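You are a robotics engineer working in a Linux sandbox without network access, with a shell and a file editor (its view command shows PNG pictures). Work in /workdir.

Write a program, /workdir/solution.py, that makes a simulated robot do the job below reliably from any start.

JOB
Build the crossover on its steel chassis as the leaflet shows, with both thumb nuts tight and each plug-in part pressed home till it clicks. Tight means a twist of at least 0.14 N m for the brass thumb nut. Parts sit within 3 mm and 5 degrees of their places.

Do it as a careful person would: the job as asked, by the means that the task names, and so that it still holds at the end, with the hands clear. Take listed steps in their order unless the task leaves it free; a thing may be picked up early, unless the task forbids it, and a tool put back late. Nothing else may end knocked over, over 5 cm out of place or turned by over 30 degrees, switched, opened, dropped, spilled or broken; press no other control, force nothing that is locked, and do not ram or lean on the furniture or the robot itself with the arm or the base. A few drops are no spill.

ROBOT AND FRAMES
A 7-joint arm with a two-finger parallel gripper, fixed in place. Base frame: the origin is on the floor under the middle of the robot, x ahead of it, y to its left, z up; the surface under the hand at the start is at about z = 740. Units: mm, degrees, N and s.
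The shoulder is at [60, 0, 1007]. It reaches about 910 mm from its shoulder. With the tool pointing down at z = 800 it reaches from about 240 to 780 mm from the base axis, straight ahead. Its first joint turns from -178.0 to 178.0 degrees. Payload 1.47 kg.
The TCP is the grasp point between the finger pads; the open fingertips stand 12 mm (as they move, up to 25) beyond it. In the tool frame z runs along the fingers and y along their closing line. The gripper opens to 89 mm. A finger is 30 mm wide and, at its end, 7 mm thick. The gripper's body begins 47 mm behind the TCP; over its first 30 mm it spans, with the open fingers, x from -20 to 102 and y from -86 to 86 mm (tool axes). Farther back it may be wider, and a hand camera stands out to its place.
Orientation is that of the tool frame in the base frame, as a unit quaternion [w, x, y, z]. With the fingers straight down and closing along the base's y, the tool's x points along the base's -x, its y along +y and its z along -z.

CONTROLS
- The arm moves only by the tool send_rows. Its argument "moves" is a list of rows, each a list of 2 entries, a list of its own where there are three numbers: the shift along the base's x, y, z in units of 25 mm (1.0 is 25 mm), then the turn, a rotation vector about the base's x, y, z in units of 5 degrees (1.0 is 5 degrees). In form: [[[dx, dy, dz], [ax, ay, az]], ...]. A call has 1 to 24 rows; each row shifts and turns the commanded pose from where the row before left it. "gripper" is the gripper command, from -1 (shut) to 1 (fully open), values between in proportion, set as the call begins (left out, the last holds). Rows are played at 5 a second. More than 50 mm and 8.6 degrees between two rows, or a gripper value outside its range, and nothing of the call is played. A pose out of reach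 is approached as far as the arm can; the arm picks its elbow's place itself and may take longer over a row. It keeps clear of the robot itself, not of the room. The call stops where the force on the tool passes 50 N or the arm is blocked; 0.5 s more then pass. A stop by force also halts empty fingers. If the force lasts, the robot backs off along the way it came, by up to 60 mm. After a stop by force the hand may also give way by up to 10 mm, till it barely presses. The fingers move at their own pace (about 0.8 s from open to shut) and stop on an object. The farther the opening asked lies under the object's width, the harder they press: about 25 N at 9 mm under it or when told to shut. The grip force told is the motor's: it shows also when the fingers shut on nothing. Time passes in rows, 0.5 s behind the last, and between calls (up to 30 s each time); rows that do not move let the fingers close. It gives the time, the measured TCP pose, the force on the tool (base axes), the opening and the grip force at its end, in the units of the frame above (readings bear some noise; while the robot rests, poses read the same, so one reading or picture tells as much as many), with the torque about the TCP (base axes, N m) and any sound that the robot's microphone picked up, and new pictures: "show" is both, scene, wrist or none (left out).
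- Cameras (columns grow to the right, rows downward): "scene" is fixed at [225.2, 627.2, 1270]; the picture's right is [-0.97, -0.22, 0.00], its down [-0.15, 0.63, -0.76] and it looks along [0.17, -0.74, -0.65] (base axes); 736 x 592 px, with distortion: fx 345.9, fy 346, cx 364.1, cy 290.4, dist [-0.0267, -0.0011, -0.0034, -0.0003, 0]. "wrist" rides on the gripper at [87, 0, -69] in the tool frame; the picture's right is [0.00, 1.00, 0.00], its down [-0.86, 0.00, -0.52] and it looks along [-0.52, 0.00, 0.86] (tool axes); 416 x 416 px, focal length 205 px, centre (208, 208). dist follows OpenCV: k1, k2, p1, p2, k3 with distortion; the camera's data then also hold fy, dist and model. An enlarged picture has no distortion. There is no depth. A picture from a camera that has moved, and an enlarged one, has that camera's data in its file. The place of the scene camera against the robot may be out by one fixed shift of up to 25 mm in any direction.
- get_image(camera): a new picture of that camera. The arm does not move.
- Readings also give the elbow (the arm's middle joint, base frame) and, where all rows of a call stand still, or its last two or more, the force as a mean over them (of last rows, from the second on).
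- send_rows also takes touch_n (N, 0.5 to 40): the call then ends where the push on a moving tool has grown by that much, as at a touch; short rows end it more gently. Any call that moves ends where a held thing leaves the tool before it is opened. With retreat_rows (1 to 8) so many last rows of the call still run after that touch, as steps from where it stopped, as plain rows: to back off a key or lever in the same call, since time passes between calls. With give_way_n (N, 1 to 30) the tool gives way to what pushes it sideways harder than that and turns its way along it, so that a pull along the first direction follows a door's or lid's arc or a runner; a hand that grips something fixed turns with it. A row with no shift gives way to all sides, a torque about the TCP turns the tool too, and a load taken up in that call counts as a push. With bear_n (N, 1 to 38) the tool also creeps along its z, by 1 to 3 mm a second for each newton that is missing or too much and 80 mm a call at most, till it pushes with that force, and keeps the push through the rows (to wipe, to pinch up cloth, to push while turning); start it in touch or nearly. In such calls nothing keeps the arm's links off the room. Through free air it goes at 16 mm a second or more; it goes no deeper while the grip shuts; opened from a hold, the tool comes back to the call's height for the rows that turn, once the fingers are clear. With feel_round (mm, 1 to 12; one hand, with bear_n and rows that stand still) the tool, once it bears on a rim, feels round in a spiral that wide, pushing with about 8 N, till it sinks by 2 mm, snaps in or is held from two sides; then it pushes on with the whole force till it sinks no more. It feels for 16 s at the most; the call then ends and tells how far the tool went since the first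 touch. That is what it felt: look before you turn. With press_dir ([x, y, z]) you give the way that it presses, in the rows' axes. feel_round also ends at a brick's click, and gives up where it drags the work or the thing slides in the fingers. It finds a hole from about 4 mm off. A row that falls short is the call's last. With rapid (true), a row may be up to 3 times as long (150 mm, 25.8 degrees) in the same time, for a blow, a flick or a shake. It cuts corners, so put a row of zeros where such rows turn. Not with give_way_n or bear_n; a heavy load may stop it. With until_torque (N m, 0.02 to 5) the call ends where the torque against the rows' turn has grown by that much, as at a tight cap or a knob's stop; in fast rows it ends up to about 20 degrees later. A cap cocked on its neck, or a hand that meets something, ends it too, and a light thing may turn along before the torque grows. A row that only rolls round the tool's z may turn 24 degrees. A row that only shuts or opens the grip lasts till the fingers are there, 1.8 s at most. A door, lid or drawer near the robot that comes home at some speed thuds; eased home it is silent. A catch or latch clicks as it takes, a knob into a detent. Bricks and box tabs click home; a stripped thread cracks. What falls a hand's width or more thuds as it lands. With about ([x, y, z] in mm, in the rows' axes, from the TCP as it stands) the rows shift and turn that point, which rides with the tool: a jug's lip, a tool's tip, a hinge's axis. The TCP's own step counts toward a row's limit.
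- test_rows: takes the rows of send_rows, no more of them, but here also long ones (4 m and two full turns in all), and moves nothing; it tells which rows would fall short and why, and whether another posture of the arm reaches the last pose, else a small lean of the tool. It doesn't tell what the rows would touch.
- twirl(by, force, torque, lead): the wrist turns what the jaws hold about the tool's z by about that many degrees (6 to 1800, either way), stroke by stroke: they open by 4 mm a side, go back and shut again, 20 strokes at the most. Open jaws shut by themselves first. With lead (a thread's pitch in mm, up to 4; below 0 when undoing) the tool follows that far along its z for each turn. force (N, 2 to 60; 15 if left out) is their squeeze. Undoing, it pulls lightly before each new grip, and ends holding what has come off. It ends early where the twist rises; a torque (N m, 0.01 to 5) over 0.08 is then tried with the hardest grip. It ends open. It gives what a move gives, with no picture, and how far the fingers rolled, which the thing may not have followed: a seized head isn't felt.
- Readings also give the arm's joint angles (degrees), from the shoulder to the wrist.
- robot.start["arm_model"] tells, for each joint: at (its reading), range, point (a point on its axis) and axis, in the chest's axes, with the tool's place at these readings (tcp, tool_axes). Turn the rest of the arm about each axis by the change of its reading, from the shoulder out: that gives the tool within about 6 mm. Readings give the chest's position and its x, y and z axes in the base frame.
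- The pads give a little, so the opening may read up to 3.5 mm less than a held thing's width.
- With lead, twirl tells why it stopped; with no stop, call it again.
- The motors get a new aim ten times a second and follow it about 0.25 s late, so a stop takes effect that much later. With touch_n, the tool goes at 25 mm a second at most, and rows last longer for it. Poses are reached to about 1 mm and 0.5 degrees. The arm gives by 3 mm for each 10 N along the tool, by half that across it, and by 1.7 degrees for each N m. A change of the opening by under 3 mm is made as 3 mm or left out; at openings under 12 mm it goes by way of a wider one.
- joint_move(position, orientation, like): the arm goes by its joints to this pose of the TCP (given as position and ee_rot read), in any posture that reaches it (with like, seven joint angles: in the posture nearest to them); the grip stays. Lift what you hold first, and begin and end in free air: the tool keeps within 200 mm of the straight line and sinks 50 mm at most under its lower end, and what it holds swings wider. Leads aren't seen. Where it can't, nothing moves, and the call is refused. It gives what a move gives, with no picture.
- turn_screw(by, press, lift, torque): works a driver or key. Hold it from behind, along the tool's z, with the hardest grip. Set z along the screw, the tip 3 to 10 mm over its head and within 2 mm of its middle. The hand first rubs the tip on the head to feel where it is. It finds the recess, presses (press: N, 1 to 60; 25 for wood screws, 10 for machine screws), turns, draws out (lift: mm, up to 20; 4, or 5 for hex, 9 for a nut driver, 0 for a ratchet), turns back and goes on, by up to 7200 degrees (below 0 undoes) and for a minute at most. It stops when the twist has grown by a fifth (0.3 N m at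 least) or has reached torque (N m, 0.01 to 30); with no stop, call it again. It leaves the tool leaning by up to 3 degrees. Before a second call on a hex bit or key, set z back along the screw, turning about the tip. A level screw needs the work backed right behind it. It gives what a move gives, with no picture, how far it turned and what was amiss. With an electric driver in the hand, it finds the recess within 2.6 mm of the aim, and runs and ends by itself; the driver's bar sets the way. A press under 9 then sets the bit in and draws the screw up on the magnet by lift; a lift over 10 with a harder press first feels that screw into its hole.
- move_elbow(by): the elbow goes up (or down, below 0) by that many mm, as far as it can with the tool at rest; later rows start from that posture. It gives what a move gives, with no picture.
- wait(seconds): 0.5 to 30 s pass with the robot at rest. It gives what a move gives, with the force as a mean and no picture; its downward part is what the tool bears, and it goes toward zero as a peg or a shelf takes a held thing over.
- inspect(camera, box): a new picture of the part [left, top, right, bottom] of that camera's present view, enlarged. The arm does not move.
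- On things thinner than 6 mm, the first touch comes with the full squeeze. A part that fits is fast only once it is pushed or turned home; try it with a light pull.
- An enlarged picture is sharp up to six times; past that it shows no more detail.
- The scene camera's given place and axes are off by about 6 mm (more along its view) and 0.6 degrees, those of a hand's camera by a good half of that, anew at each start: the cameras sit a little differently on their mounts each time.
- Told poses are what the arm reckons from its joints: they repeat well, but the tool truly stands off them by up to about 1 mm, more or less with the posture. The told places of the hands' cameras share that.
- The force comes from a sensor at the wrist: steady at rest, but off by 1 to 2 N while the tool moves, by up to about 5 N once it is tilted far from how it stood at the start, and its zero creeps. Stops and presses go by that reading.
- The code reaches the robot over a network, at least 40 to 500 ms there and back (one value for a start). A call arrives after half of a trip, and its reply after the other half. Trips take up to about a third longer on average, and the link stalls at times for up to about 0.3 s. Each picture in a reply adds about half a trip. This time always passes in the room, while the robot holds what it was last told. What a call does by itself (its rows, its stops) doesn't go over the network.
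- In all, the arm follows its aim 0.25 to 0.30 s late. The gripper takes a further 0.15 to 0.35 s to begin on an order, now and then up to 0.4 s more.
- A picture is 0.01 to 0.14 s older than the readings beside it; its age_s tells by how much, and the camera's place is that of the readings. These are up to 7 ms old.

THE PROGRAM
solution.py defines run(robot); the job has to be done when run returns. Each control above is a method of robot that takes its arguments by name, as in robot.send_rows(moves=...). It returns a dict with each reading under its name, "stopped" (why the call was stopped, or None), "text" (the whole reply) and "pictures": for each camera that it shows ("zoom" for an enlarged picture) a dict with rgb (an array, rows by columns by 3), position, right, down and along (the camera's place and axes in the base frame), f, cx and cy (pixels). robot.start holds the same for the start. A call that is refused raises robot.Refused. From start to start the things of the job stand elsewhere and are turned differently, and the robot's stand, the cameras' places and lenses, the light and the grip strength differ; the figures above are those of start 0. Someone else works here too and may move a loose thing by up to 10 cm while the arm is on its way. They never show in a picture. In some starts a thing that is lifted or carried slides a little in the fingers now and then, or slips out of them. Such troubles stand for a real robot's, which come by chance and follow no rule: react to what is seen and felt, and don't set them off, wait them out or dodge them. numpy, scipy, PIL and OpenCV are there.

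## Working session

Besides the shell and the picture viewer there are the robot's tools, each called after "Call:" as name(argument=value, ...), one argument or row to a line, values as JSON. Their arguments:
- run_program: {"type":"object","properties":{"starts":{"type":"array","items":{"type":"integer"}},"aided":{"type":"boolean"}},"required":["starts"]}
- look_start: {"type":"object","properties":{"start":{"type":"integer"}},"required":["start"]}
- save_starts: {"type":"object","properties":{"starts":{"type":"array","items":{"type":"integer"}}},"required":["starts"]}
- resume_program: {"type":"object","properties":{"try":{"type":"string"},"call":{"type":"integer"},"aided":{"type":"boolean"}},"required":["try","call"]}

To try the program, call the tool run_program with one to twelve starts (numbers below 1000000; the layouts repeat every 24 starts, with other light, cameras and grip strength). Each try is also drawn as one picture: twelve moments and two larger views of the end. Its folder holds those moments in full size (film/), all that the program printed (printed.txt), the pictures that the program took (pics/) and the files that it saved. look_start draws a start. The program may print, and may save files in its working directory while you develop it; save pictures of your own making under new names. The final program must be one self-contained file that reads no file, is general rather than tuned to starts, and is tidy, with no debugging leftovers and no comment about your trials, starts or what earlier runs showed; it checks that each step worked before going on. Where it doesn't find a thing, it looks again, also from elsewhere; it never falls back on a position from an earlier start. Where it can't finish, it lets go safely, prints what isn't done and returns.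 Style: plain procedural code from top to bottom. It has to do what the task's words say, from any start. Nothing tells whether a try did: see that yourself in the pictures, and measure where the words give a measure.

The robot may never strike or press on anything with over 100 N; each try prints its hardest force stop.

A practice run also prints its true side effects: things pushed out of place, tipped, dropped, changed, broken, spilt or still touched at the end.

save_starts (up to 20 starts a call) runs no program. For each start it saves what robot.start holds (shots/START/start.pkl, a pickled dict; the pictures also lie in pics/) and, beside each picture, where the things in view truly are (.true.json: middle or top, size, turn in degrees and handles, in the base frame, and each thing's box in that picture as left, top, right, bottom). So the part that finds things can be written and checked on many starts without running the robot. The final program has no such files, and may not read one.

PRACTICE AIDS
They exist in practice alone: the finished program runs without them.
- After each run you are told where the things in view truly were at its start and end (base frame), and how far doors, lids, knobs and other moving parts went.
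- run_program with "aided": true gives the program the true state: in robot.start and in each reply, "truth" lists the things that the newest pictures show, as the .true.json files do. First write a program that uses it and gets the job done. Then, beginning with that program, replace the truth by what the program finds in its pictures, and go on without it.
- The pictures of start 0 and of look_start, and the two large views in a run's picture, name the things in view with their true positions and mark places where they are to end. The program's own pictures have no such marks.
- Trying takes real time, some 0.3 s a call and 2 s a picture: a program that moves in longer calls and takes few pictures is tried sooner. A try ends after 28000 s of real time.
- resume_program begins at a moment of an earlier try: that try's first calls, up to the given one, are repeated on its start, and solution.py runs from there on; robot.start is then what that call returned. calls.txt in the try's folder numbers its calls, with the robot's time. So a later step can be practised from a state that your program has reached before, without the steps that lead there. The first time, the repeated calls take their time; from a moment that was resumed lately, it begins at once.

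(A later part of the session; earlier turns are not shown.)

```bash
cd /workdir && ls -la . src dev && wc -l src/* dev/*
```

```text
.:
total 68
drwxr-xr-x  8 agent agent  4096 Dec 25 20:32 .
drwxr-xr-x 22 root  root   4096 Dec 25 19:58 ..
drwxr-xr-x  2 agent agent  4096 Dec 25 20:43 dev
drwxr-xr-x  2 agent agent  4096 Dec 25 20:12 pics
drwxr-xr-x 17 agent agent  4096 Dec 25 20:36 runs
drwxr-xr-x 22 agent agent  4096 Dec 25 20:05 shots
-rw-r--r--  1 agent agent 26025 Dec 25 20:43 solution.py
drwxr-xr-x  2 agent agent  4096 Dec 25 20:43 src
drwxr-xr-x  3 agent agent  4096 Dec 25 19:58 start0
-rw-r--r--  1 agent agent   565 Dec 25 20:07 sv.py

dev:
total 52
drwxr-xr-x 2 agent agent 4096 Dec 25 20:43 .
drwxr-xr-x 8 agent agent 4096 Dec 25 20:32 ..
-rw-r--r-- 1 agent agent  440 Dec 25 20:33 c4.pkl
-rw-r--r-- 1 agent agent 1791 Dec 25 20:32 geo1.py
-rw-r--r-- 1 agent agent 3135 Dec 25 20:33 geo2.py
-rw-r--r-- 1 agent agent 1494 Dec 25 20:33 geo3.py
-rw-r--r-- 1 agent agent 1089 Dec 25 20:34 geo4.py
-rw-r--r-- 1 agent agent  329 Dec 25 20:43 log.py
-rw-r--r-- 1 agent agent 1841 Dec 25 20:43 mock.py
-rw-r--r-- 1 agent agent  576 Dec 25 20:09 mont.py
-rw-r--r-- 1 agent agent 1619 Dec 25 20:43 t1.py
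-rw-r--r-- 1 agent agent  704 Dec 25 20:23 u.py
-rw-r--r-- 1 agent agent 3805 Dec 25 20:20 x0.py

src:
total 40
drwxr-xr-x 2 agent agent 4096 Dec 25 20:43 .
drwxr-xr-x 8 agent agent 4096 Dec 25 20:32 ..
-rw-r--r-- 1 agent agent 2965 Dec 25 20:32 a_geom.py
-rw-r--r-- 1 agent agent 6222 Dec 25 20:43 b_models.py
-rw-r--r-- 1 agent agent 5493 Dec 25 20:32 c_fit.py
-rw-r--r-- 1 agent agent 9397 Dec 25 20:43 d_arm.py
   99 src/a_geom.py
  116 src/b_models.py
  102 src/c_fit.py
  226 src/d_arm.py
    1 dev/c4.pkl
   31 dev/geo1.py
   39 dev/geo2.py
   20 dev/geo3.py
   19 dev/geo4.py
    9 dev/log.py
   27 dev/mock.py
   13 dev/mont.py
   39 dev/t1.py
   13 dev/u.py
   72 dev/x0.py
  826 total
```

```bash
cd /workdir && cat src/a_geom.py src/b_models.py
```

```text
"""Builds the loudspeaker crossover on its chassis, in the order of the leaflet."""
import itertools
from types import SimpleNamespace

import cv2
import numpy as np
from scipy.spatial.transform import Rotation

# ---------------------------------------------------------------- geometry
# Poses are 4 x 4 matrices; lengths are mm, angles degrees.

X, Y, Z = np.eye(3)


def unit(v):
    v = np.asarray(v, float)
    return v / np.maximum(np.linalg.norm(v, axis=-1, keepdims=True), 1e-9)


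def turn(axis, degrees):
    return Rotation.from_rotvec(unit(axis) * np.radians(degrees)).as_matrix()


def pose(p=(0, 0, 0), R=np.eye(3)):
    T = np.eye(4)
    T[:3, :3], T[:3, 3] = R, p
    return T


def inverse(T):
    return pose(-T[:3, :3].T @ T[:3, 3], T[:3, :3].T)


def apply(T, points):
    return np.asarray(points, float) @ T[:3, :3].T + T[:3, 3]


def shifted(T, shift):
    return pose(T[:3, 3] + shift, T[:3, :3])


def rotvec(R):
    return Rotation.from_matrix(R).as_rotvec()


def nudged(T, step):
    """T shifted by step[:3] and turned about its own origin by step[3:] (radians)."""
    return pose(T[:3, 3] + step[:3], Rotation.from_rotvec(step[3:]).as_matrix() @ T[:3, :3])


def angle(a, b):
    return float(np.degrees(np.arccos(np.clip(unit(a) @ unit(b), -1, 1))))


def heading(v):
    return float(np.degrees(np.arctan2(v[1], v[0])))


def wrap(degrees):
    return (degrees + 180) % 360 - 180


def block(middle, size, is_round=False):
    """A solid: a box, or a cylinder along z."""
    return pose(middle), np.array(size, float) / 2, is_round


def placed(T, solids):
    return [(T @ S, half, is_round) for S, half, is_round in solids]


def distance(solids, points):
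    """Signed distance from each point to the nearest of the solids."""
    nearest = np.full(len(points), 1e3)
    for S, half, is_round in solids:
        q = np.abs((points - S[:3, 3]) @ S[:3, :3])
        if is_round:
            q = np.stack([np.hypot(q[:, 0], q[:, 1]) - half[0], q[:, 2] - half[2]], 1)
        else:
            q = q - half
        gap = np.linalg.norm(np.maximum(q, 0), axis=1) + np.minimum(q.max(1), 0)
        nearest = np.minimum(nearest, gap)
    return nearest


def hidden(solids, eye, points):
    """Which of the points lie behind one of the solids as seen from the eye."""
    behind = np.zeros(len(points), bool)
    for S, half, is_round in solids:
        o, d = (eye - S[:3, 3]) @ S[:3, :3], (points - eye) @ S[:3, :3] + 1e-9
        a, b = (-half - o) / d, (half - o) / d
        enter, leave = np.minimum(a, b).max(1), np.maximum(a, b).min(1)
        if is_round:
            dd, od = (d[:, :2] ** 2).sum(1), d[:, :2] @ o[:2]
            root = np.sqrt(np.maximum(od ** 2 - dd * (o[:2] @ o[:2] - half[0] ** 2), 0))
            enter, leave = np.maximum(enter, (-od - root) / dd), np.minimum(leave, (root - od) / dd)
        behind |= (np.minimum(leave, 1) - np.maximum(enter, 0)) * np.linalg.norm(d, axis=1) > 1.0
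    return behind


# ---------------------------------------------------------------- what the things look like
# An edge is a row of sample points: place, direction, and the normals of the two faces that meet.

def line_edge(a, b, face1, face2, gap):
    a, b = np.array(a, float), np.array(b, float)
    n = max(2, int(np.linalg.norm(b - a) / gap))
    return np.array([[a + (b - a) * (i + 0.5) / n, unit(b - a), face1, face2] for i in range(n)])


def ring_edge(x, y, z, diameter, up=1, wall=1, gap=2.0):
    """A rim of a cylinder (wall=1), or of a hole or mark (wall=0), on a top (up=1) or bottom (-1)."""
    n = max(12, int(np.pi * diameter / gap))
    rows = []
    for a in np.arange(n) * 2 * np.pi / n:
        out = np.array([np.cos(a), np.sin(a), 0])
        rows.append([out * diameter / 2 + (x, y, z), np.cross(Z, out), up * Z, out if wall else up * Z])
    return np.array(rows)


def frame_edge(x, y, z, length, width, up=1, wall=1, gap=2.0, inset=0.5):
    """The same for the four sides of a rectangle, left out near its corners."""
    rows = []
    for out, along, reach, run in ((X, Y, length, width), (Y, X, width, length)):
        for side in (-1, 1):
            middle, arm = out * side * reach / 2 + (x, y, z), along * (run / 2 - inset)
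            rows.append(line_edge(middle - arm, middle + arm, up * Z, out * side if wall else up * Z, gap))
    return np.concatenate(rows)


def box_edges(length, width, height, gap=2.0):
    rows = [frame_edge(0, 0, up * height / 2, length, width, up, gap=gap, inset=1.5) for up in (-1, 1)]
    for sx, sy in itertools.product((-1, 1), repeat=2):
        corner = np.array([sx * length / 2, sy * width / 2, 0])
        rows.append(line_edge(corner - Z * (height / 2 - 1.5), corner + Z * (height / 2 - 1.5), sx * X, sy * Y, gap))
    return rows


def model(edges, solids, tubes=(), **more):
    """Tubes (x, y, lower z, upper z, diameter) are round walls, whose outline depends on the view."""
    return SimpleNamespace(edges=np.concatenate(edges), solids=solids, tubes=tubes, **more)


PINS = [(-105, -60), (105, -60), (105, 60), (-105, 60)]
STUDS = {'large coil': (-70, 25, 48), 'small coil': (75, -22, 43)}     # place and height over the plate
SOCKETS = {'blue can': (30, 44), 'black can': (74, 40), 'yellow capacitor': (-16, 45), 'red capacitor': (24, -45),
           'white resistor': (-72, -24), 'grey resistor': (-68, -55), 'terminal plug': (-20, -45)}
PLATE, PIN, SPACER, BOARD, SOCKET, HANDLE = 8, 22, 12, 3, 5, (44, 14, 20)    # heights; the board's middle block


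def round_part(diameter, height, bore=0.0):
    edges = [ring_edge(0, 0, up * height / 2, diameter, up) for up in (-1, 1)]
    if bore:
        edges += [ring_edge(0, 0, up * height / 2, bore, up, wall=0, gap=1.0) for up in (-1, 1)]
    size = np.array([diameter, diameter, height], float)
    return model(edges, [block((0, 0, 0), size, True)], [(0, 0, -height / 2, height / 2, diameter)],
                 size=size, is_round=True, bore=bore)


def thumb_nut():
    """A knurled head on a short neck, which goes down."""
    edges = [ring_edge(0, 0, 6.5, 21.6), ring_edge(0, 0, -3.5, 21.6, -1), ring_edge(0, 0, -6.5, 14, -1)]
    edges += [ring_edge(0, 0, up * 6.5, 6.4, up, wall=0, gap=1.0) for up in (-1, 1)]
    solids = [block((0, 0, 1.5), (21.6, 21.6, 10), True), block((0, 0, -5), (14, 14, 3), True)]
    return model(edges, solids, [(0, 0, -3.5, 6.5, 21.6), (0, 0, -7, -3.5, 14)],
                 size=np.array([21.6, 21.6, 13]), is_round=True, bore=6.4)


def box_part(*size):
    return model(box_edges(*size), [block((0, 0, 0), size)], size=np.array(size, float), is_round=False, bore=0)


def chassis_model():
    """Its origin is the middle of the plate's upper face."""
    edges = [frame_edge(0, 0, -0.4, 250, 160, gap=4, inset=3)]
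    solids, tubes = [block((0, 0, -PLATE / 2), (250, 160, PLATE))], []
    for x, y, height in STUDS.values():
        edges += [ring_edge(x, y, 1.2, 18, -1, gap=1.2), ring_edge(x, y, SPACER - 1.2, 18, gap=1.2),
                  ring_edge(x, y, height, 4, wall=0)]
        solids += [block((x, y, SPACER / 2 - 0.6), (18, 18, SPACER - 1.2), True), block((x, y, height / 2), (6, 6, height), True)]
        tubes += [(x, y, 0, SPACER - 1.2, 18), (x, y, SPACER, height - 2, 6)]
    for x, y in PINS:
        edges.append(ring_edge(x, y, 0, 5, -1))
        solids.append(block((x, y, PIN / 2), (5, 5, PIN), True))
        tubes.append((x, y, 0, PIN - 3, 5))
    return model(edges, solids, tubes)


def board_model():
    """Its origin is the middle of the upper face."""
    edges = [frame_edge(0, 0, 0, 230, 140, wall=0, gap=5, inset=4), frame_edge(0, 0, HANDLE[2], *HANDLE[:2], wall=0, gap=4)]
    edges += [ring_edge(x, y, 0, 6.4, wall=0) for x, y in PINS]
    edges += [ring_edge(x, y, 0, 7.2, wall=0) for x, y, _ in STUDS.values()]
    tracks = [(-35, 18, 50, 4.2), (50, 14, 70, 4.2), (40, -22, 46, 4.2), (-35, -20, 4.2, 36), (4, -26, 4.2, 36), (50, 29, 4.2, 30)]
    edges += [frame_edge(x, y, 0, length, width, wall=0, gap=4) for x, y, length, width in tracks]
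    solids = [block((0, 0, -BOARD / 2), (230, 140, BOARD)), block((0, 0, HANDLE[2] / 2), HANDLE)]
    for name, (x, y) in SOCKETS.items():
        length, width, _ = MODELS[name].size
        if MODELS[name].is_round:
            edges += [ring_edge(x, y, SOCKET, length + more, wall=0) for more in (0.8, 7.2)]
            continue
        edges.append(frame_edge(x, y, 0, length - 2, width - 2, wall=0))
        for side in (-1, 1):
            solids += [block((x, y + side * (width / 2 + 2), SOCKET / 2), (length + 7, 3, SOCKET)),
                       block((x + side * (length / 2 + 2), y, SOCKET / 2), (3, width, SOCKET))]
    return model(edges, solids)


MODELS = {'spacer': round_part(16, 12, 5.8), 'nut': thumb_nut(),
          'large coil': round_part(52, 24, 7.2), 'small coil': round_part(40, 19, 7.2),
          'blue can': round_part(26, 40), 'black can': round_part(20, 32),
          'yellow capacitor': box_part(36, 18, 28), 'red capacitor': box_part(28, 15, 24),
          'white resistor': box_part(46, 13, 19), 'grey resistor': box_part(34, 13, 19),
          'terminal plug': box_part(24, 17, 21), 'chassis': chassis_model()}
MODELS['board'] = board_model()
```

```bash
cd /workdir && cat src/c_fit.py src/d_arm.py
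```

```text
# ---------------------------------------------------------------- fitting models to pictures

def project(view, points):
    c = (points - view.T[:3, 3]) @ view.T[:3, :3]
    return c[..., :2] / np.maximum(c[..., 2:], 1e-3) * view.f + view.centre


def sample(image, pixels):
    pixels = np.float32(pixels).reshape(len(pixels), -1, 2)
    return cv2.remap(image, pixels, None, cv2.INTER_LINEAR, borderMode=cv2.BORDER_REPLICATE)


def in_picture(view, pixels, border=3):
    return ((pixels > border) & (pixels < np.array(view.rgb.shape[1::-1]) - 1 - border)).all(-1)


def outline(shape, T, view, others=()):
    """The edge points that a view shows of a thing: places, pixels and unit normals in the picture."""
    eye = apply(inverse(T), view.T[:3, 3])
    edges = shape.edges
    to_eye = unit(eye - edges[:, 0])
    edges = edges[np.maximum((edges[:, 2] * to_eye).sum(1), (edges[:, 3] * to_eye).sum(1)) > 0.08]
    points, along = [edges[:, 0]], [edges[:, 1]]
    for x, y, low, high, diameter in shape.tubes:
        flat = (eye - (x, y, 0)) * (1, 1, 0)
        if np.linalg.norm(flat) > diameter + 0.25 * abs(eye[2]):
            heights = np.arange(low + 1, high - 0.5, 2.0)[:, None]
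            for side in (-1, 1):
                out = turn(Z, side * np.degrees(np.arccos(diameter / 2 / np.linalg.norm(flat)))) @ unit(flat)
                points.append(out * diameter / 2 + (x, y, 0) + heights * Z)
                along.append(np.tile(Z, (len(heights), 1)))
    points, along = np.concatenate(points), np.concatenate(along) @ T[:3, :3].T
    shown = ~hidden(shape.solids, eye, points) if len(shape.solids) > 1 else np.ones(len(points), bool)
    points = apply(T, points)
    pixels = project(view, points)
    shown &= in_picture(view, pixels)
    shown[shown] = ~hidden(others, view.T[:3, 3], points[shown])
    shown[shown] = sample(view.masked, pixels[shown])[:, 0] == 0 if shown.any() else []
    way = unit(project(view, points + 0.1 * along) - pixels)
    return points[shown], pixels[shown], np.stack([-way[:, 1], way[:, 0]], 1)[shown]


def find_edges(view, pixels, normals, reach):
    """Looks along each normal for the likeliest edge; gives its offset in pixels and its quality."""
    steps = np.arange(-np.ceil(reach) - 2, np.ceil(reach) + 2.1)
    lines = pixels[:, None] + steps[None, :, None] * normals[:, None]
    gx, gy = sample(view.gx, lines), sample(view.gy, lines)
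    nx, ny = normals[:, None, 0:1], normals[:, None, 1:2]
    across = np.linalg.norm(gx * nx + gy * ny, axis=2)
    aside = np.linalg.norm(gx * ny - gy * nx, axis=2)
    left, mid, right = across[:, :-2], across[:, 1:-1], across[:, 2:]
    offset = steps[1:-1] + np.clip(0.5 * (right - left) / np.maximum(2 * mid - left - right, 1e-6), -0.5, 0.5)
    clean = np.maximum(mid - aside[:, 1:-1], 0) ** 2
    quality = clean / (clean + view.grain ** 2) * ((mid >= left) & (mid >= right))
    best = np.argmax(quality * np.exp(-(offset / reach) ** 2) * mid ** 0.2, axis=1)
    rows = np.arange(len(pixels))
    return offset[rows, best], quality[rows, best]


def edge_equations(shape, T, view, reach, others):
    """For each edge point: where it is, which way a shift shows, the shift seen (mm), and a weight."""
    points, pixels, normals = outline(shape, T, view, others)
    if len(points) < 4:
        return np.zeros((0, 3)), np.zeros((0, 3)), np.zeros(0), np.zeros(0)
    c = (points - view.T[:3, 3]) @ view.T[:3, :3]
    scale = c[:, 2] / view.f
    reach = max(reach, 1.3 * np.median(scale))
    offset, quality = find_edges(view, pixels, normals, reach / np.median(scale))
    ways = np.c_[normals, -(normals * c[:, :2]).sum(1) / c[:, 2]] @ view.T[:3, :3].T
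    shift = offset * scale
    return points, ways, shift, quality / (1 + (2 * shift / reach) ** 2) ** 2


def fit(shape, T, views, reaches=(4, 3, 2, 1.4, 1, 0.7, 0.5), slack=(5, 5, 5, 20, 20, 20), others=()):
    """Moves a model onto the edges in the views; slack tells how far it may be off, in mm and degrees.
    Gives the pose and the share of the model's edges that the pictures bear out."""
    stiffness = 0.5 / np.r_[slack[:3], np.radians(slack[3:])] ** 2
    gone, support = np.zeros(6), 0.0
    for reach in reaches:
        found = [edge_equations(shape, T, view, reach, others) for view in views]
        points, ways, shift, weight = (np.concatenate(part) for part in zip(*found))
        if len(points) < 8:
            return T, 0.0
        J = np.c_[ways, np.cross(points - T[:3, 3], ways)]
        H = (J.T * weight) @ J
        step = np.linalg.solve(H * (1 + 0.01 * np.eye(6)) + np.diag(stiffness), J.T @ (weight * shift) - stiffness * gone)
        T, gone, support = nudged(T, step), gone + step, weight.mean()
    return T, support


def as_view(picture, mount):
    """A picture made ready for fitting; mount is the correction to the camera's told pose."""
    axes = np.array([picture['right'], picture['down'], picture['along']]).T
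    told = pose(picture['position'], Rotation.from_matrix(axes).as_matrix())
    rgb = cv2.GaussianBlur(np.float32(picture['rgb']), (0, 0), 0.8)
    gx, gy = cv2.Sobel(rgb, -1, 1, 0, scale=1 / 8), cv2.Sobel(rgb, -1, 0, 1, scale=1 / 8)
    grain = max(2.0, 3 * float(np.median(np.linalg.norm(gx, axis=2))))
    return SimpleNamespace(told=told, T=told @ mount, f=picture['f'], rgb=rgb, gx=gx, gy=gy, grain=grain,
                           centre=np.array([picture['cx'], picture['cy']]) - 0.5,
                           masked=np.zeros(rgb.shape[:2], np.uint8))


# ---------------------------------------------------------------- the arm and the hand

class Setback(Exception):
    """Something did not go as planned; the step is tried again from a new look."""


arm = SimpleNamespace()       # the robot, its last readings, its commanded pose and what it holds
world = SimpleNamespace()     # what is known of the bench

OPEN = 88.8
CAMERA = pose((87, 0, -69), Rotation.from_matrix(np.array([[0, 1, 0], [-0.857, 0, -0.516], [-0.516, 0, 0.857]]).T).as_matrix())
DOWN = np.diag([1.0, -1.0, -1.0])     # fingers down, camera on the far side


def fingertip(width):
    """How far the fingertips stand beyond the TCP; they swing on 55 mm links."""
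    return float(np.sqrt(55 ** 2 - (width / 2 - 9) ** 2) - 30.1)


def finger_solids(width):
    tip, solids = fingertip(width), []
    for side in (-1, 1):
        for low, high, inner, outer, across in ((0, 19, 0, 7, 30), (19, 38, 0, 13, 31), (38, 70, 1, 33, 22)):
            middle = (0, side * (width + inner + outer) / 2, tip - (low + high) / 2)
            solids.append(block(middle, (across, outer - inner, high - low)))
    return solids


def body_solids(width):
    return [block((0, 0, -70), (42, max(width + 84, 100), 46)), block((0, 0, -122), (76, 96, 90)),
            block((86, 0, -75), (36, 44, 44)), block((55, 0, -105), (50, 24, 40)), block((-55, 0, -110), (40, 44, 56))]


def skin(solids, gap):
    """Points all over the faces of some boxes."""
    points = []
    for S, half, _ in solids:
        grid = np.stack(np.meshgrid(*(np.linspace(-h, h, int(np.ceil(2 * h / gap)) + 1) for h in half)), -1).reshape(-1, 3)
        points.append(apply(S, grid[np.isclose(np.abs(grid), half).any(1)]))
    return np.concatenate(points)


def forward(joints):
    """The tool's pose, and a point on each joint's axis with that axis."""
    turns = Rotation.from_rotvec(arm.axes * np.radians(joints - arm.rest)[:, None]).as_matrix()
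    T, points, axes = np.eye(4), [], []
    for point, axis, R in zip(arm.points, arm.axes, turns):
        points.append(apply(T, point))
        axes.append(T[:3, :3] @ axis)
        T = T @ pose(point - R @ point, R)
    return T @ arm.rest_tool, np.array(points), np.array(axes)


def tool_pose(p, yaw, tilt=0.0):
    """Fingers down with the camera towards the heading yaw; a positive tilt raises the camera."""
    return pose(p, turn(Z, yaw) @ turn(Y, -tilt) @ DOWN)


def bearing(p):
    return heading(p - arm.points[0])


def radius(p):
    return np.linalg.norm((p - arm.points[0])[..., :2], axis=-1)


def roll_and_lean(T):
    """Splits a tool's orientation into its roll from the arm's own heading and its lean from the vertical."""
    z = T[:3, 2]
    lean = unit(np.cross(-Z, z)) * np.radians(angle(-Z, z))
    yaw = heading(Rotation.from_rotvec(-lean).apply(T[:3, 0]))
    return wrap(yaw - bearing(T[:3, 3])), turn(Z, -yaw) @ lean


def posture(T):
    """Joint angles that reach T with the elbow up and clear of all limits, or None."""
    roll = roll_and_lean(T)[0]
    if abs(roll) > 160 or radius(T[:3, 3] - 247 * T[:3, 2]) > 720:
        return None
    joints, free = np.array([bearing(T[:3, 3]), 30, 0, 90, 0, 60, -roll]), [0, 1, 3, 4, 5, 6]
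    for _ in range(30):
        at, points, axes = forward(joints)
        miss = np.r_[T[:3, 3] - at[:3, 3], 300 * rotvec(T[:3, :3] @ at[:3, :3].T)]
        if np.linalg.norm(miss) < 0.5:
            within = (joints > arm.limits[:, 0] + 8) & (joints < arm.limits[:, 1] - 8)
            return joints if within.all() and np.linalg.norm(points[5] - points[1]) < 636 else None
        J = np.c_[np.cross(axes, at[:3, 3] - points), 300 * axes].T[:, free]
        step = np.degrees(np.linalg.solve(J.T @ J + 100 * np.eye(6), J.T @ miss))
        joints[free] += step * min(1, 20 / np.abs(step).max())
    return None


def read(reply):
    w, x, y, z = reply['ee_rot']
    arm.T = pose(reply['position'], Rotation.from_quat([x, y, z, w]).as_matrix())
    arm.joints, arm.width = np.array(reply['joint angles']), reply['grip_width']
    arm.force, arm.text = np.array(reply['contact_force']), reply['text']
    return reply


def control(name, **arguments):
    """A call that leaves the tool wherever it comes to rest."""
    reply = read(getattr(arm.robot, name)(**arguments))
    arm.aim = arm.T
    return reply


def between(a, b, s):
    """The pose at the share s of the way from a to b; the wrist rolls the way that its joint allows."""
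    (roll_a, lean_a), (roll_b, lean_b) = roll_and_lean(a), roll_and_lean(b)
    p = a[:3, 3] + s * (b[:3, 3] - a[:3, 3])
    lean = Rotation.from_rotvec(lean_a + s * (lean_b - lean_a)).as_matrix()
    return pose(p, turn(Z, bearing(p) + roll_a + s * (roll_b - roll_a)) @ lean @ DOWN)


def row(a, b):
    return [((b[:3, 3] - a[:3, 3]) / 25).tolist(), (np.degrees(rotvec(b[:3, :3] @ a[:3, :3].T)) / 5).tolist()]


def leg(a, b, pace):
    """Poses from a to b, one for each row."""
    for count in itertools.count(max(1, int(np.ceil(np.linalg.norm(b[:3, 3] - a[:3, 3]) / pace)))):
        poses = [between(a, b, i / count) for i in range(count + 1)]
        if all(np.linalg.norm(row(p, q)[1]) < 1.68 for p, q in zip(poses, poses[1:])):
            return poses[1:]


def follow(goals, pace=45.0, width=None, **options):
    """Moves through the goals in straight lines, by pace mm a row. Gives why it stopped early, or None."""
    poses = [arm.aim]
    for goal in goals:
        poses += leg(poses[-1], goal, pace)
    if width is not None:
        options['gripper'] = float(np.clip(2 * width / OPEN - 1, -1, 1))
    for i in range(0, len(poses) - 1, 24):
        part = poses[i:i + 25]
        reply = read(arm.robot.send_rows(moves=[row(a, b) for a, b in zip(part, part[1:])], **options))
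        if reply['stopped']:
            arm.aim = arm.T
            return reply['stopped']
    miss = np.r_[arm.T[:3, 3] - poses[-1][:3, 3], rotvec(arm.T[:3, :3] @ poses[-1][:3, :3].T)]
    arm.aim = nudged(poses[-1], miss * (0.3 if np.linalg.norm(miss[:3]) < 1.5 else 1.0))
    return None


def move(*goals, **options):
    stopped = follow(goals, **options)
    if stopped:
        raise Setback(f'a move was cut short: {stopped}')


def grip(width):
    move(arm.aim, width=width)


def lowest(T):
    """The height of the lowest point of the hand, with what it holds, at the pose T."""
    solids = finger_solids(40) + body_solids(OPEN)
    if arm.held:
        solids += placed(arm.hold, arm.held.shape.solids)
    return min(S[2, 3] - np.abs(S[2, :3]) @ half for S, half, _ in placed(T, solids))


def raised(T):
    """T, lifted until the hand passes over all that stands on the bench."""
    return shifted(T, Z * max(0.0, world.table + 72 - lowest(T)))


def travel(goal, width=None):
    """Straight up, across and down to the goal."""
    start, end = raised(arm.aim), raised(goal)
    way = [raised(between(start, end, s)) for s in (0, 0.25, 0.5, 0.75)] + [end, goal]
    if abs(roll_and_lean(start)[1] - roll_and_lean(end)[1]).max() < 0.1:
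        way = [start, end, goal]
    way = [b for a, b in zip([arm.aim] + way, way) if not np.allclose(a, b, atol=1e-3)]
    move(*way, goal, width=width)
    if abs(arm.joints[2]) > 25 and arm.joints[1] > 15:
        read(arm.robot.move_elbow(by=100))
    if np.linalg.norm(arm.T[:3, 3] - goal[:3, 3]) > 3:
        move(goal, goal)
    if np.linalg.norm(arm.T[:3, 3] - goal[:3, 3]) > 6:
        raise Setback('the arm did not get there')


def swing_to(goal):
    """Goes by the joints, which leaves the elbow up."""
    x, y, z, w = Rotation.from_matrix(goal[:3, :3]).as_quat().tolist()
    control('joint_move', position=goal[:3, 3].tolist(), orientation=[w, x, y, z], like=posture(goal).tolist())


def wake(robot):
    described, chest = robot.start['arm_model'], np.array(robot.start['chest position'])
    arm.robot, arm.held, arm.hold, arm.mount = robot, None, None, np.eye(4)
    arm.rest, arm.limits = np.array(described['at']), np.array(described['range'])
    arm.points, arm.axes = np.array(described['point']) + chest, unit(described['axis'])
    arm.rest_tool = pose(described['tcp'] + chest, Rotation.from_matrix(np.array(described['tool_axes']).T).as_matrix())
    read(robot.start)
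    arm.aim = arm.T


def snap(box):
    """An enlarged picture from the wrist camera, with the hand's own outline masked."""
    view = as_view(arm.robot.inspect(camera='wrist', box=[int(round(b)) for b in box])['pictures']['zoom'], arm.mount)
    view.tool, view.width = view.told @ inverse(CAMERA), arm.width
    mask_hand(view)
    return view


def mask_hand(view):
    for solid in finger_solids(view.width) + body_solids(view.width)[:1]:
        corners = project(view, apply(view.tool, skin([solid], 200)))
        cv2.fillConvexPoly(view.masked, cv2.convexHull(np.int32(np.clip(corners, -5000, 5000))), 1)
    grow = 2 * int(view.f * 0.008) + 1
    view.masked = cv2.dilate(view.masked, np.ones((grow, grow), np.uint8))


def snap_at(point, half_size):
    """A picture of what lies within half_size mm of a point."""
    start = arm.robot.start['pictures']['wrist']
    side = start['rgb'].shape[0]
    seen = apply(inverse(arm.T @ CAMERA @ arm.mount), point)
    half = np.clip(half_size * start['f'] / seen[2], side / 12 + 1, side / 2)
    u, v = np.clip(seen[:2] / seen[2] * start['f'] + (start['cx'], start['cy']), half, side - half)
    return snap((u - half, v - half, u + half, v + half))
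```

```bash
cd /workdir && cat dev/log.py dev/t1.py dev/mock.py dev/geo1.py
```

```text
# ---- dev logging
import pickle, time
LOG=[]; TAG=['']
_as_view=as_view
def as_view(picture,mount):
    LOG.append(dict(tag=TAG[0],pic=picture,mount=mount.copy(),width=arm.width,q=arm.joints.tolist(),T=arm.T.copy()))
    return _as_view(picture,mount)
def dump(**kw): pickle.dump(LOG+([kw] if kw else []),open('log.pkl','wb'))
def run(robot):
    wake(robot); world.table=740.
    truth={}
    def note(r):
        for t in r.get('truth',[]):
            if 'size' in t: truth[(t['name'],tuple(t['centre']))]=t
    note(robot.start)
    orig=robot.inspect
    def insp(**kw):
        r=orig(**kw); note(r); return r
    robot.inspect=insp
    TAG[0]='survey'
    st=[(545,y,25) for y in (-270,-90,90,270,450)]+[(490,y,10) for y in (540,360,180,0,-180)]
    for i,(x,y,t) in enumerate(st):
        g=tool_pose((x+(45 if abs(y)<300 and t>20 else 0),y,1010),0,t)
        swing_to(g) if i==0 else travel(g)
        snap((88,0,328,240))
    t0=robot.wait(seconds=0.5)['time']
    TAG[0]='calib'
    c=np.array([t for t in truth.values() if 'chassis' in t['name']][0]['centre'])
    p=c*min(1,600/radius(c)); p[2]=900
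    for roll in (-135,-45,45,135):
        travel(tool_pose(p,bearing(p)+roll)); snap_at(c-[0,0,20],165)
    rng=np.random.default_rng(1); bad=[]
    todo=[t for t in truth.values() if t['size'][0]<60]
    todo.sort(key=lambda t:t['centre'][1])
    for t in todo:
        c=np.array(t['centre']); TAG[0]=t
        for k in range(2):
            roll=rng.uniform(-80,80)*k
            for roll,tilt in [(roll,0),(roll,12),(0,12),(0,24),(0,36)]:
                g=tool_pose(c,bearing(c)+roll,tilt)
                g=raised(g@pose([-30*(1-k),60*(1-k)*np.sign(c[1]),-20]))
                if posture(g) is not None and lowest(g)>800: break
            try: travel(g)
            except Setback as e: bad.append((t['name'],str(e)[:80])); continue
            snap_at(c,65)
    dump(truth=list(truth.values()))
    print(t0,bad,arm.joints)
# minimal kinematic mock to catch crashes before a real run
import sys,pickle,json,numpy as np,runpy
from scipy.spatial.transform import Rotation as Rot
class Mock:
    class Refused(Exception): pass
    def __init__(s,k):
        s.start=pickle.load(open(f'/workdir/shots/{k}/start.pkl','rb')); s.start['truth']=json.load(open(f'/workdir/shots/{k}/pics/000_scene.true.json'))['things']
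        s.p=np.array(s.start['position']); q=s.start['ee_rot']; s.R=Rot.from_quat(q[1:]+q[:1]); s.t=0; s.w=88.8; s.n=0
    def rep(s):
        q=s.R.as_quat(); s.n+=1; s.t+=0.7
        return {'position':s.p.tolist(),'ee_rot':[q[3],*q[:3]],'joint angles':[0,20,0,90,0,60,0],'grip_width':s.w,'contact_force':[0,0,0],'text':'','stopped':None,'time':s.t,'pictures':{}}
    def send_rows(s,moves,gripper=None,**k):
        assert 1<=len(moves)<=24; json.dumps([moves,gripper,k])
        for d,a in moves:
            assert np.linalg.norm(d)<=2 and np.linalg.norm(a)<=1.72
            s.p=s.p+25*np.array(d); s.R=Rot.from_rotvec(5*np.array(a),degrees=True)*s.R; s.t+=0.2
        if gripper is not None: s.w=44.4*(1+gripper)
        return s.rep()
    def joint_move(s,position,orientation,like):
        json.dumps([position,orientation,like]); s.p=np.array(position); s.R=Rot.from_quat(orientation[1:]+orientation[:1]); return s.rep()
    def wait(s,seconds): return s.rep()
    def inspect(s,camera,box):
        json.dumps(box); assert min(box)>=0 and max(box)<=416,box
        R=s.R.as_matrix(); k=416/(box[2]-box[0])
        return {'pictures':{'zoom':dict(rgb=s.start['pictures']['wrist']['rgb'],position=s.p+R@[87,0,-69],right=R[:,1],down=R@[-.857,0,-.516],along=R@[-.516,0,.857],f=205*k,cx=(208-box[0])*k,cy=(208-box[1])*k)}}
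import os; os.chdir('/tmp')
m=Mock(int(sys.argv[1])); runpy.run_path('/workdir/solution.py')['run'](m); print('ok',m.n,m.t)
import sys; sys.path.insert(0,'/workdir/dev')
import pickle,glob
exec(open('/workdir/src/a_geom.py').read()+open('/workdir/src/b_models.py').read()+open('/workdir/src/c_fit.py').read())
def load(d): return pickle.load(open(d+'/log.pkl','rb'))
def save(f,im): cv2.imwrite(f,np.ascontiguousarray(np.uint8(np.clip(im,0,255))[...,::-1]))
def draw(view,items,k=2):
    im=cv2.resize(np.uint8(view.rgb),None,fx=k,fy=k,interpolation=cv2.INTER_CUBIC)
    for shape,T in items:
        for p in outline(shape,T,view)[1]:
            cv2.circle(im,tuple(int(round(x)) for x in ((p+0.5)*k-0.5)*16),14,(255,0,255),-1,cv2.LINE_AA,4)
    return im
def calib(pairs,mount,reaches=(5,4,3,2,1.5,1,1,0.7,0.7,0.7)):
    # pairs: list of [shape,T,views]
    n=len(pairs); gone=np.zeros(6); st=0.5/np.r_[3,3,3,np.radians([.4,.4,.4])]**2
    for reach in reaches:
        H=np.zeros((6*n+6,)*2); g=np.zeros(6*n+6); sup=[]
        for i,(shape,T,views) in enumerate(pairs):
            for v in views:
                v.T=v.told@mount
                P,W,s,w=edge_equations(shape,T,v,reach,())
                if not len(P): continue
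                J=np.zeros((len(P),6*n+6)); J[:,6*i:6*i+6]=np.c_[W,np.cross(P-T[:3,3],W)]
                J[:,-6:]=-np.c_[W@v.told[:3,:3],np.cross(P-v.T[:3,3],W)@v.told[:3,:3]]
                H+=(J.T*w)@J; g+=J.T@(w*s); sup.append(w.mean())
        H+=np.eye(len(g))*1e-3; H[-6:,-6:]+=np.diag(st)*10; g[-6:]-=st*10*gone
        d=np.linalg.solve(H,g); gone+=d[-6:]; mount=nudged(mount,d[-6:])
        for i in range(n): pairs[i][1]=nudged(pairs[i][1],d[6*i:6*i+6])
    for _,_,views in pairs:
        for v in views: v.T=v.told@mount
    return mount,np.round(sup,2)
def show(T): return np.round(T[:3,3],2), np.round(Rotation.from_matrix(T[:3,:3]).as_euler('xyz',degrees=True),2)
```

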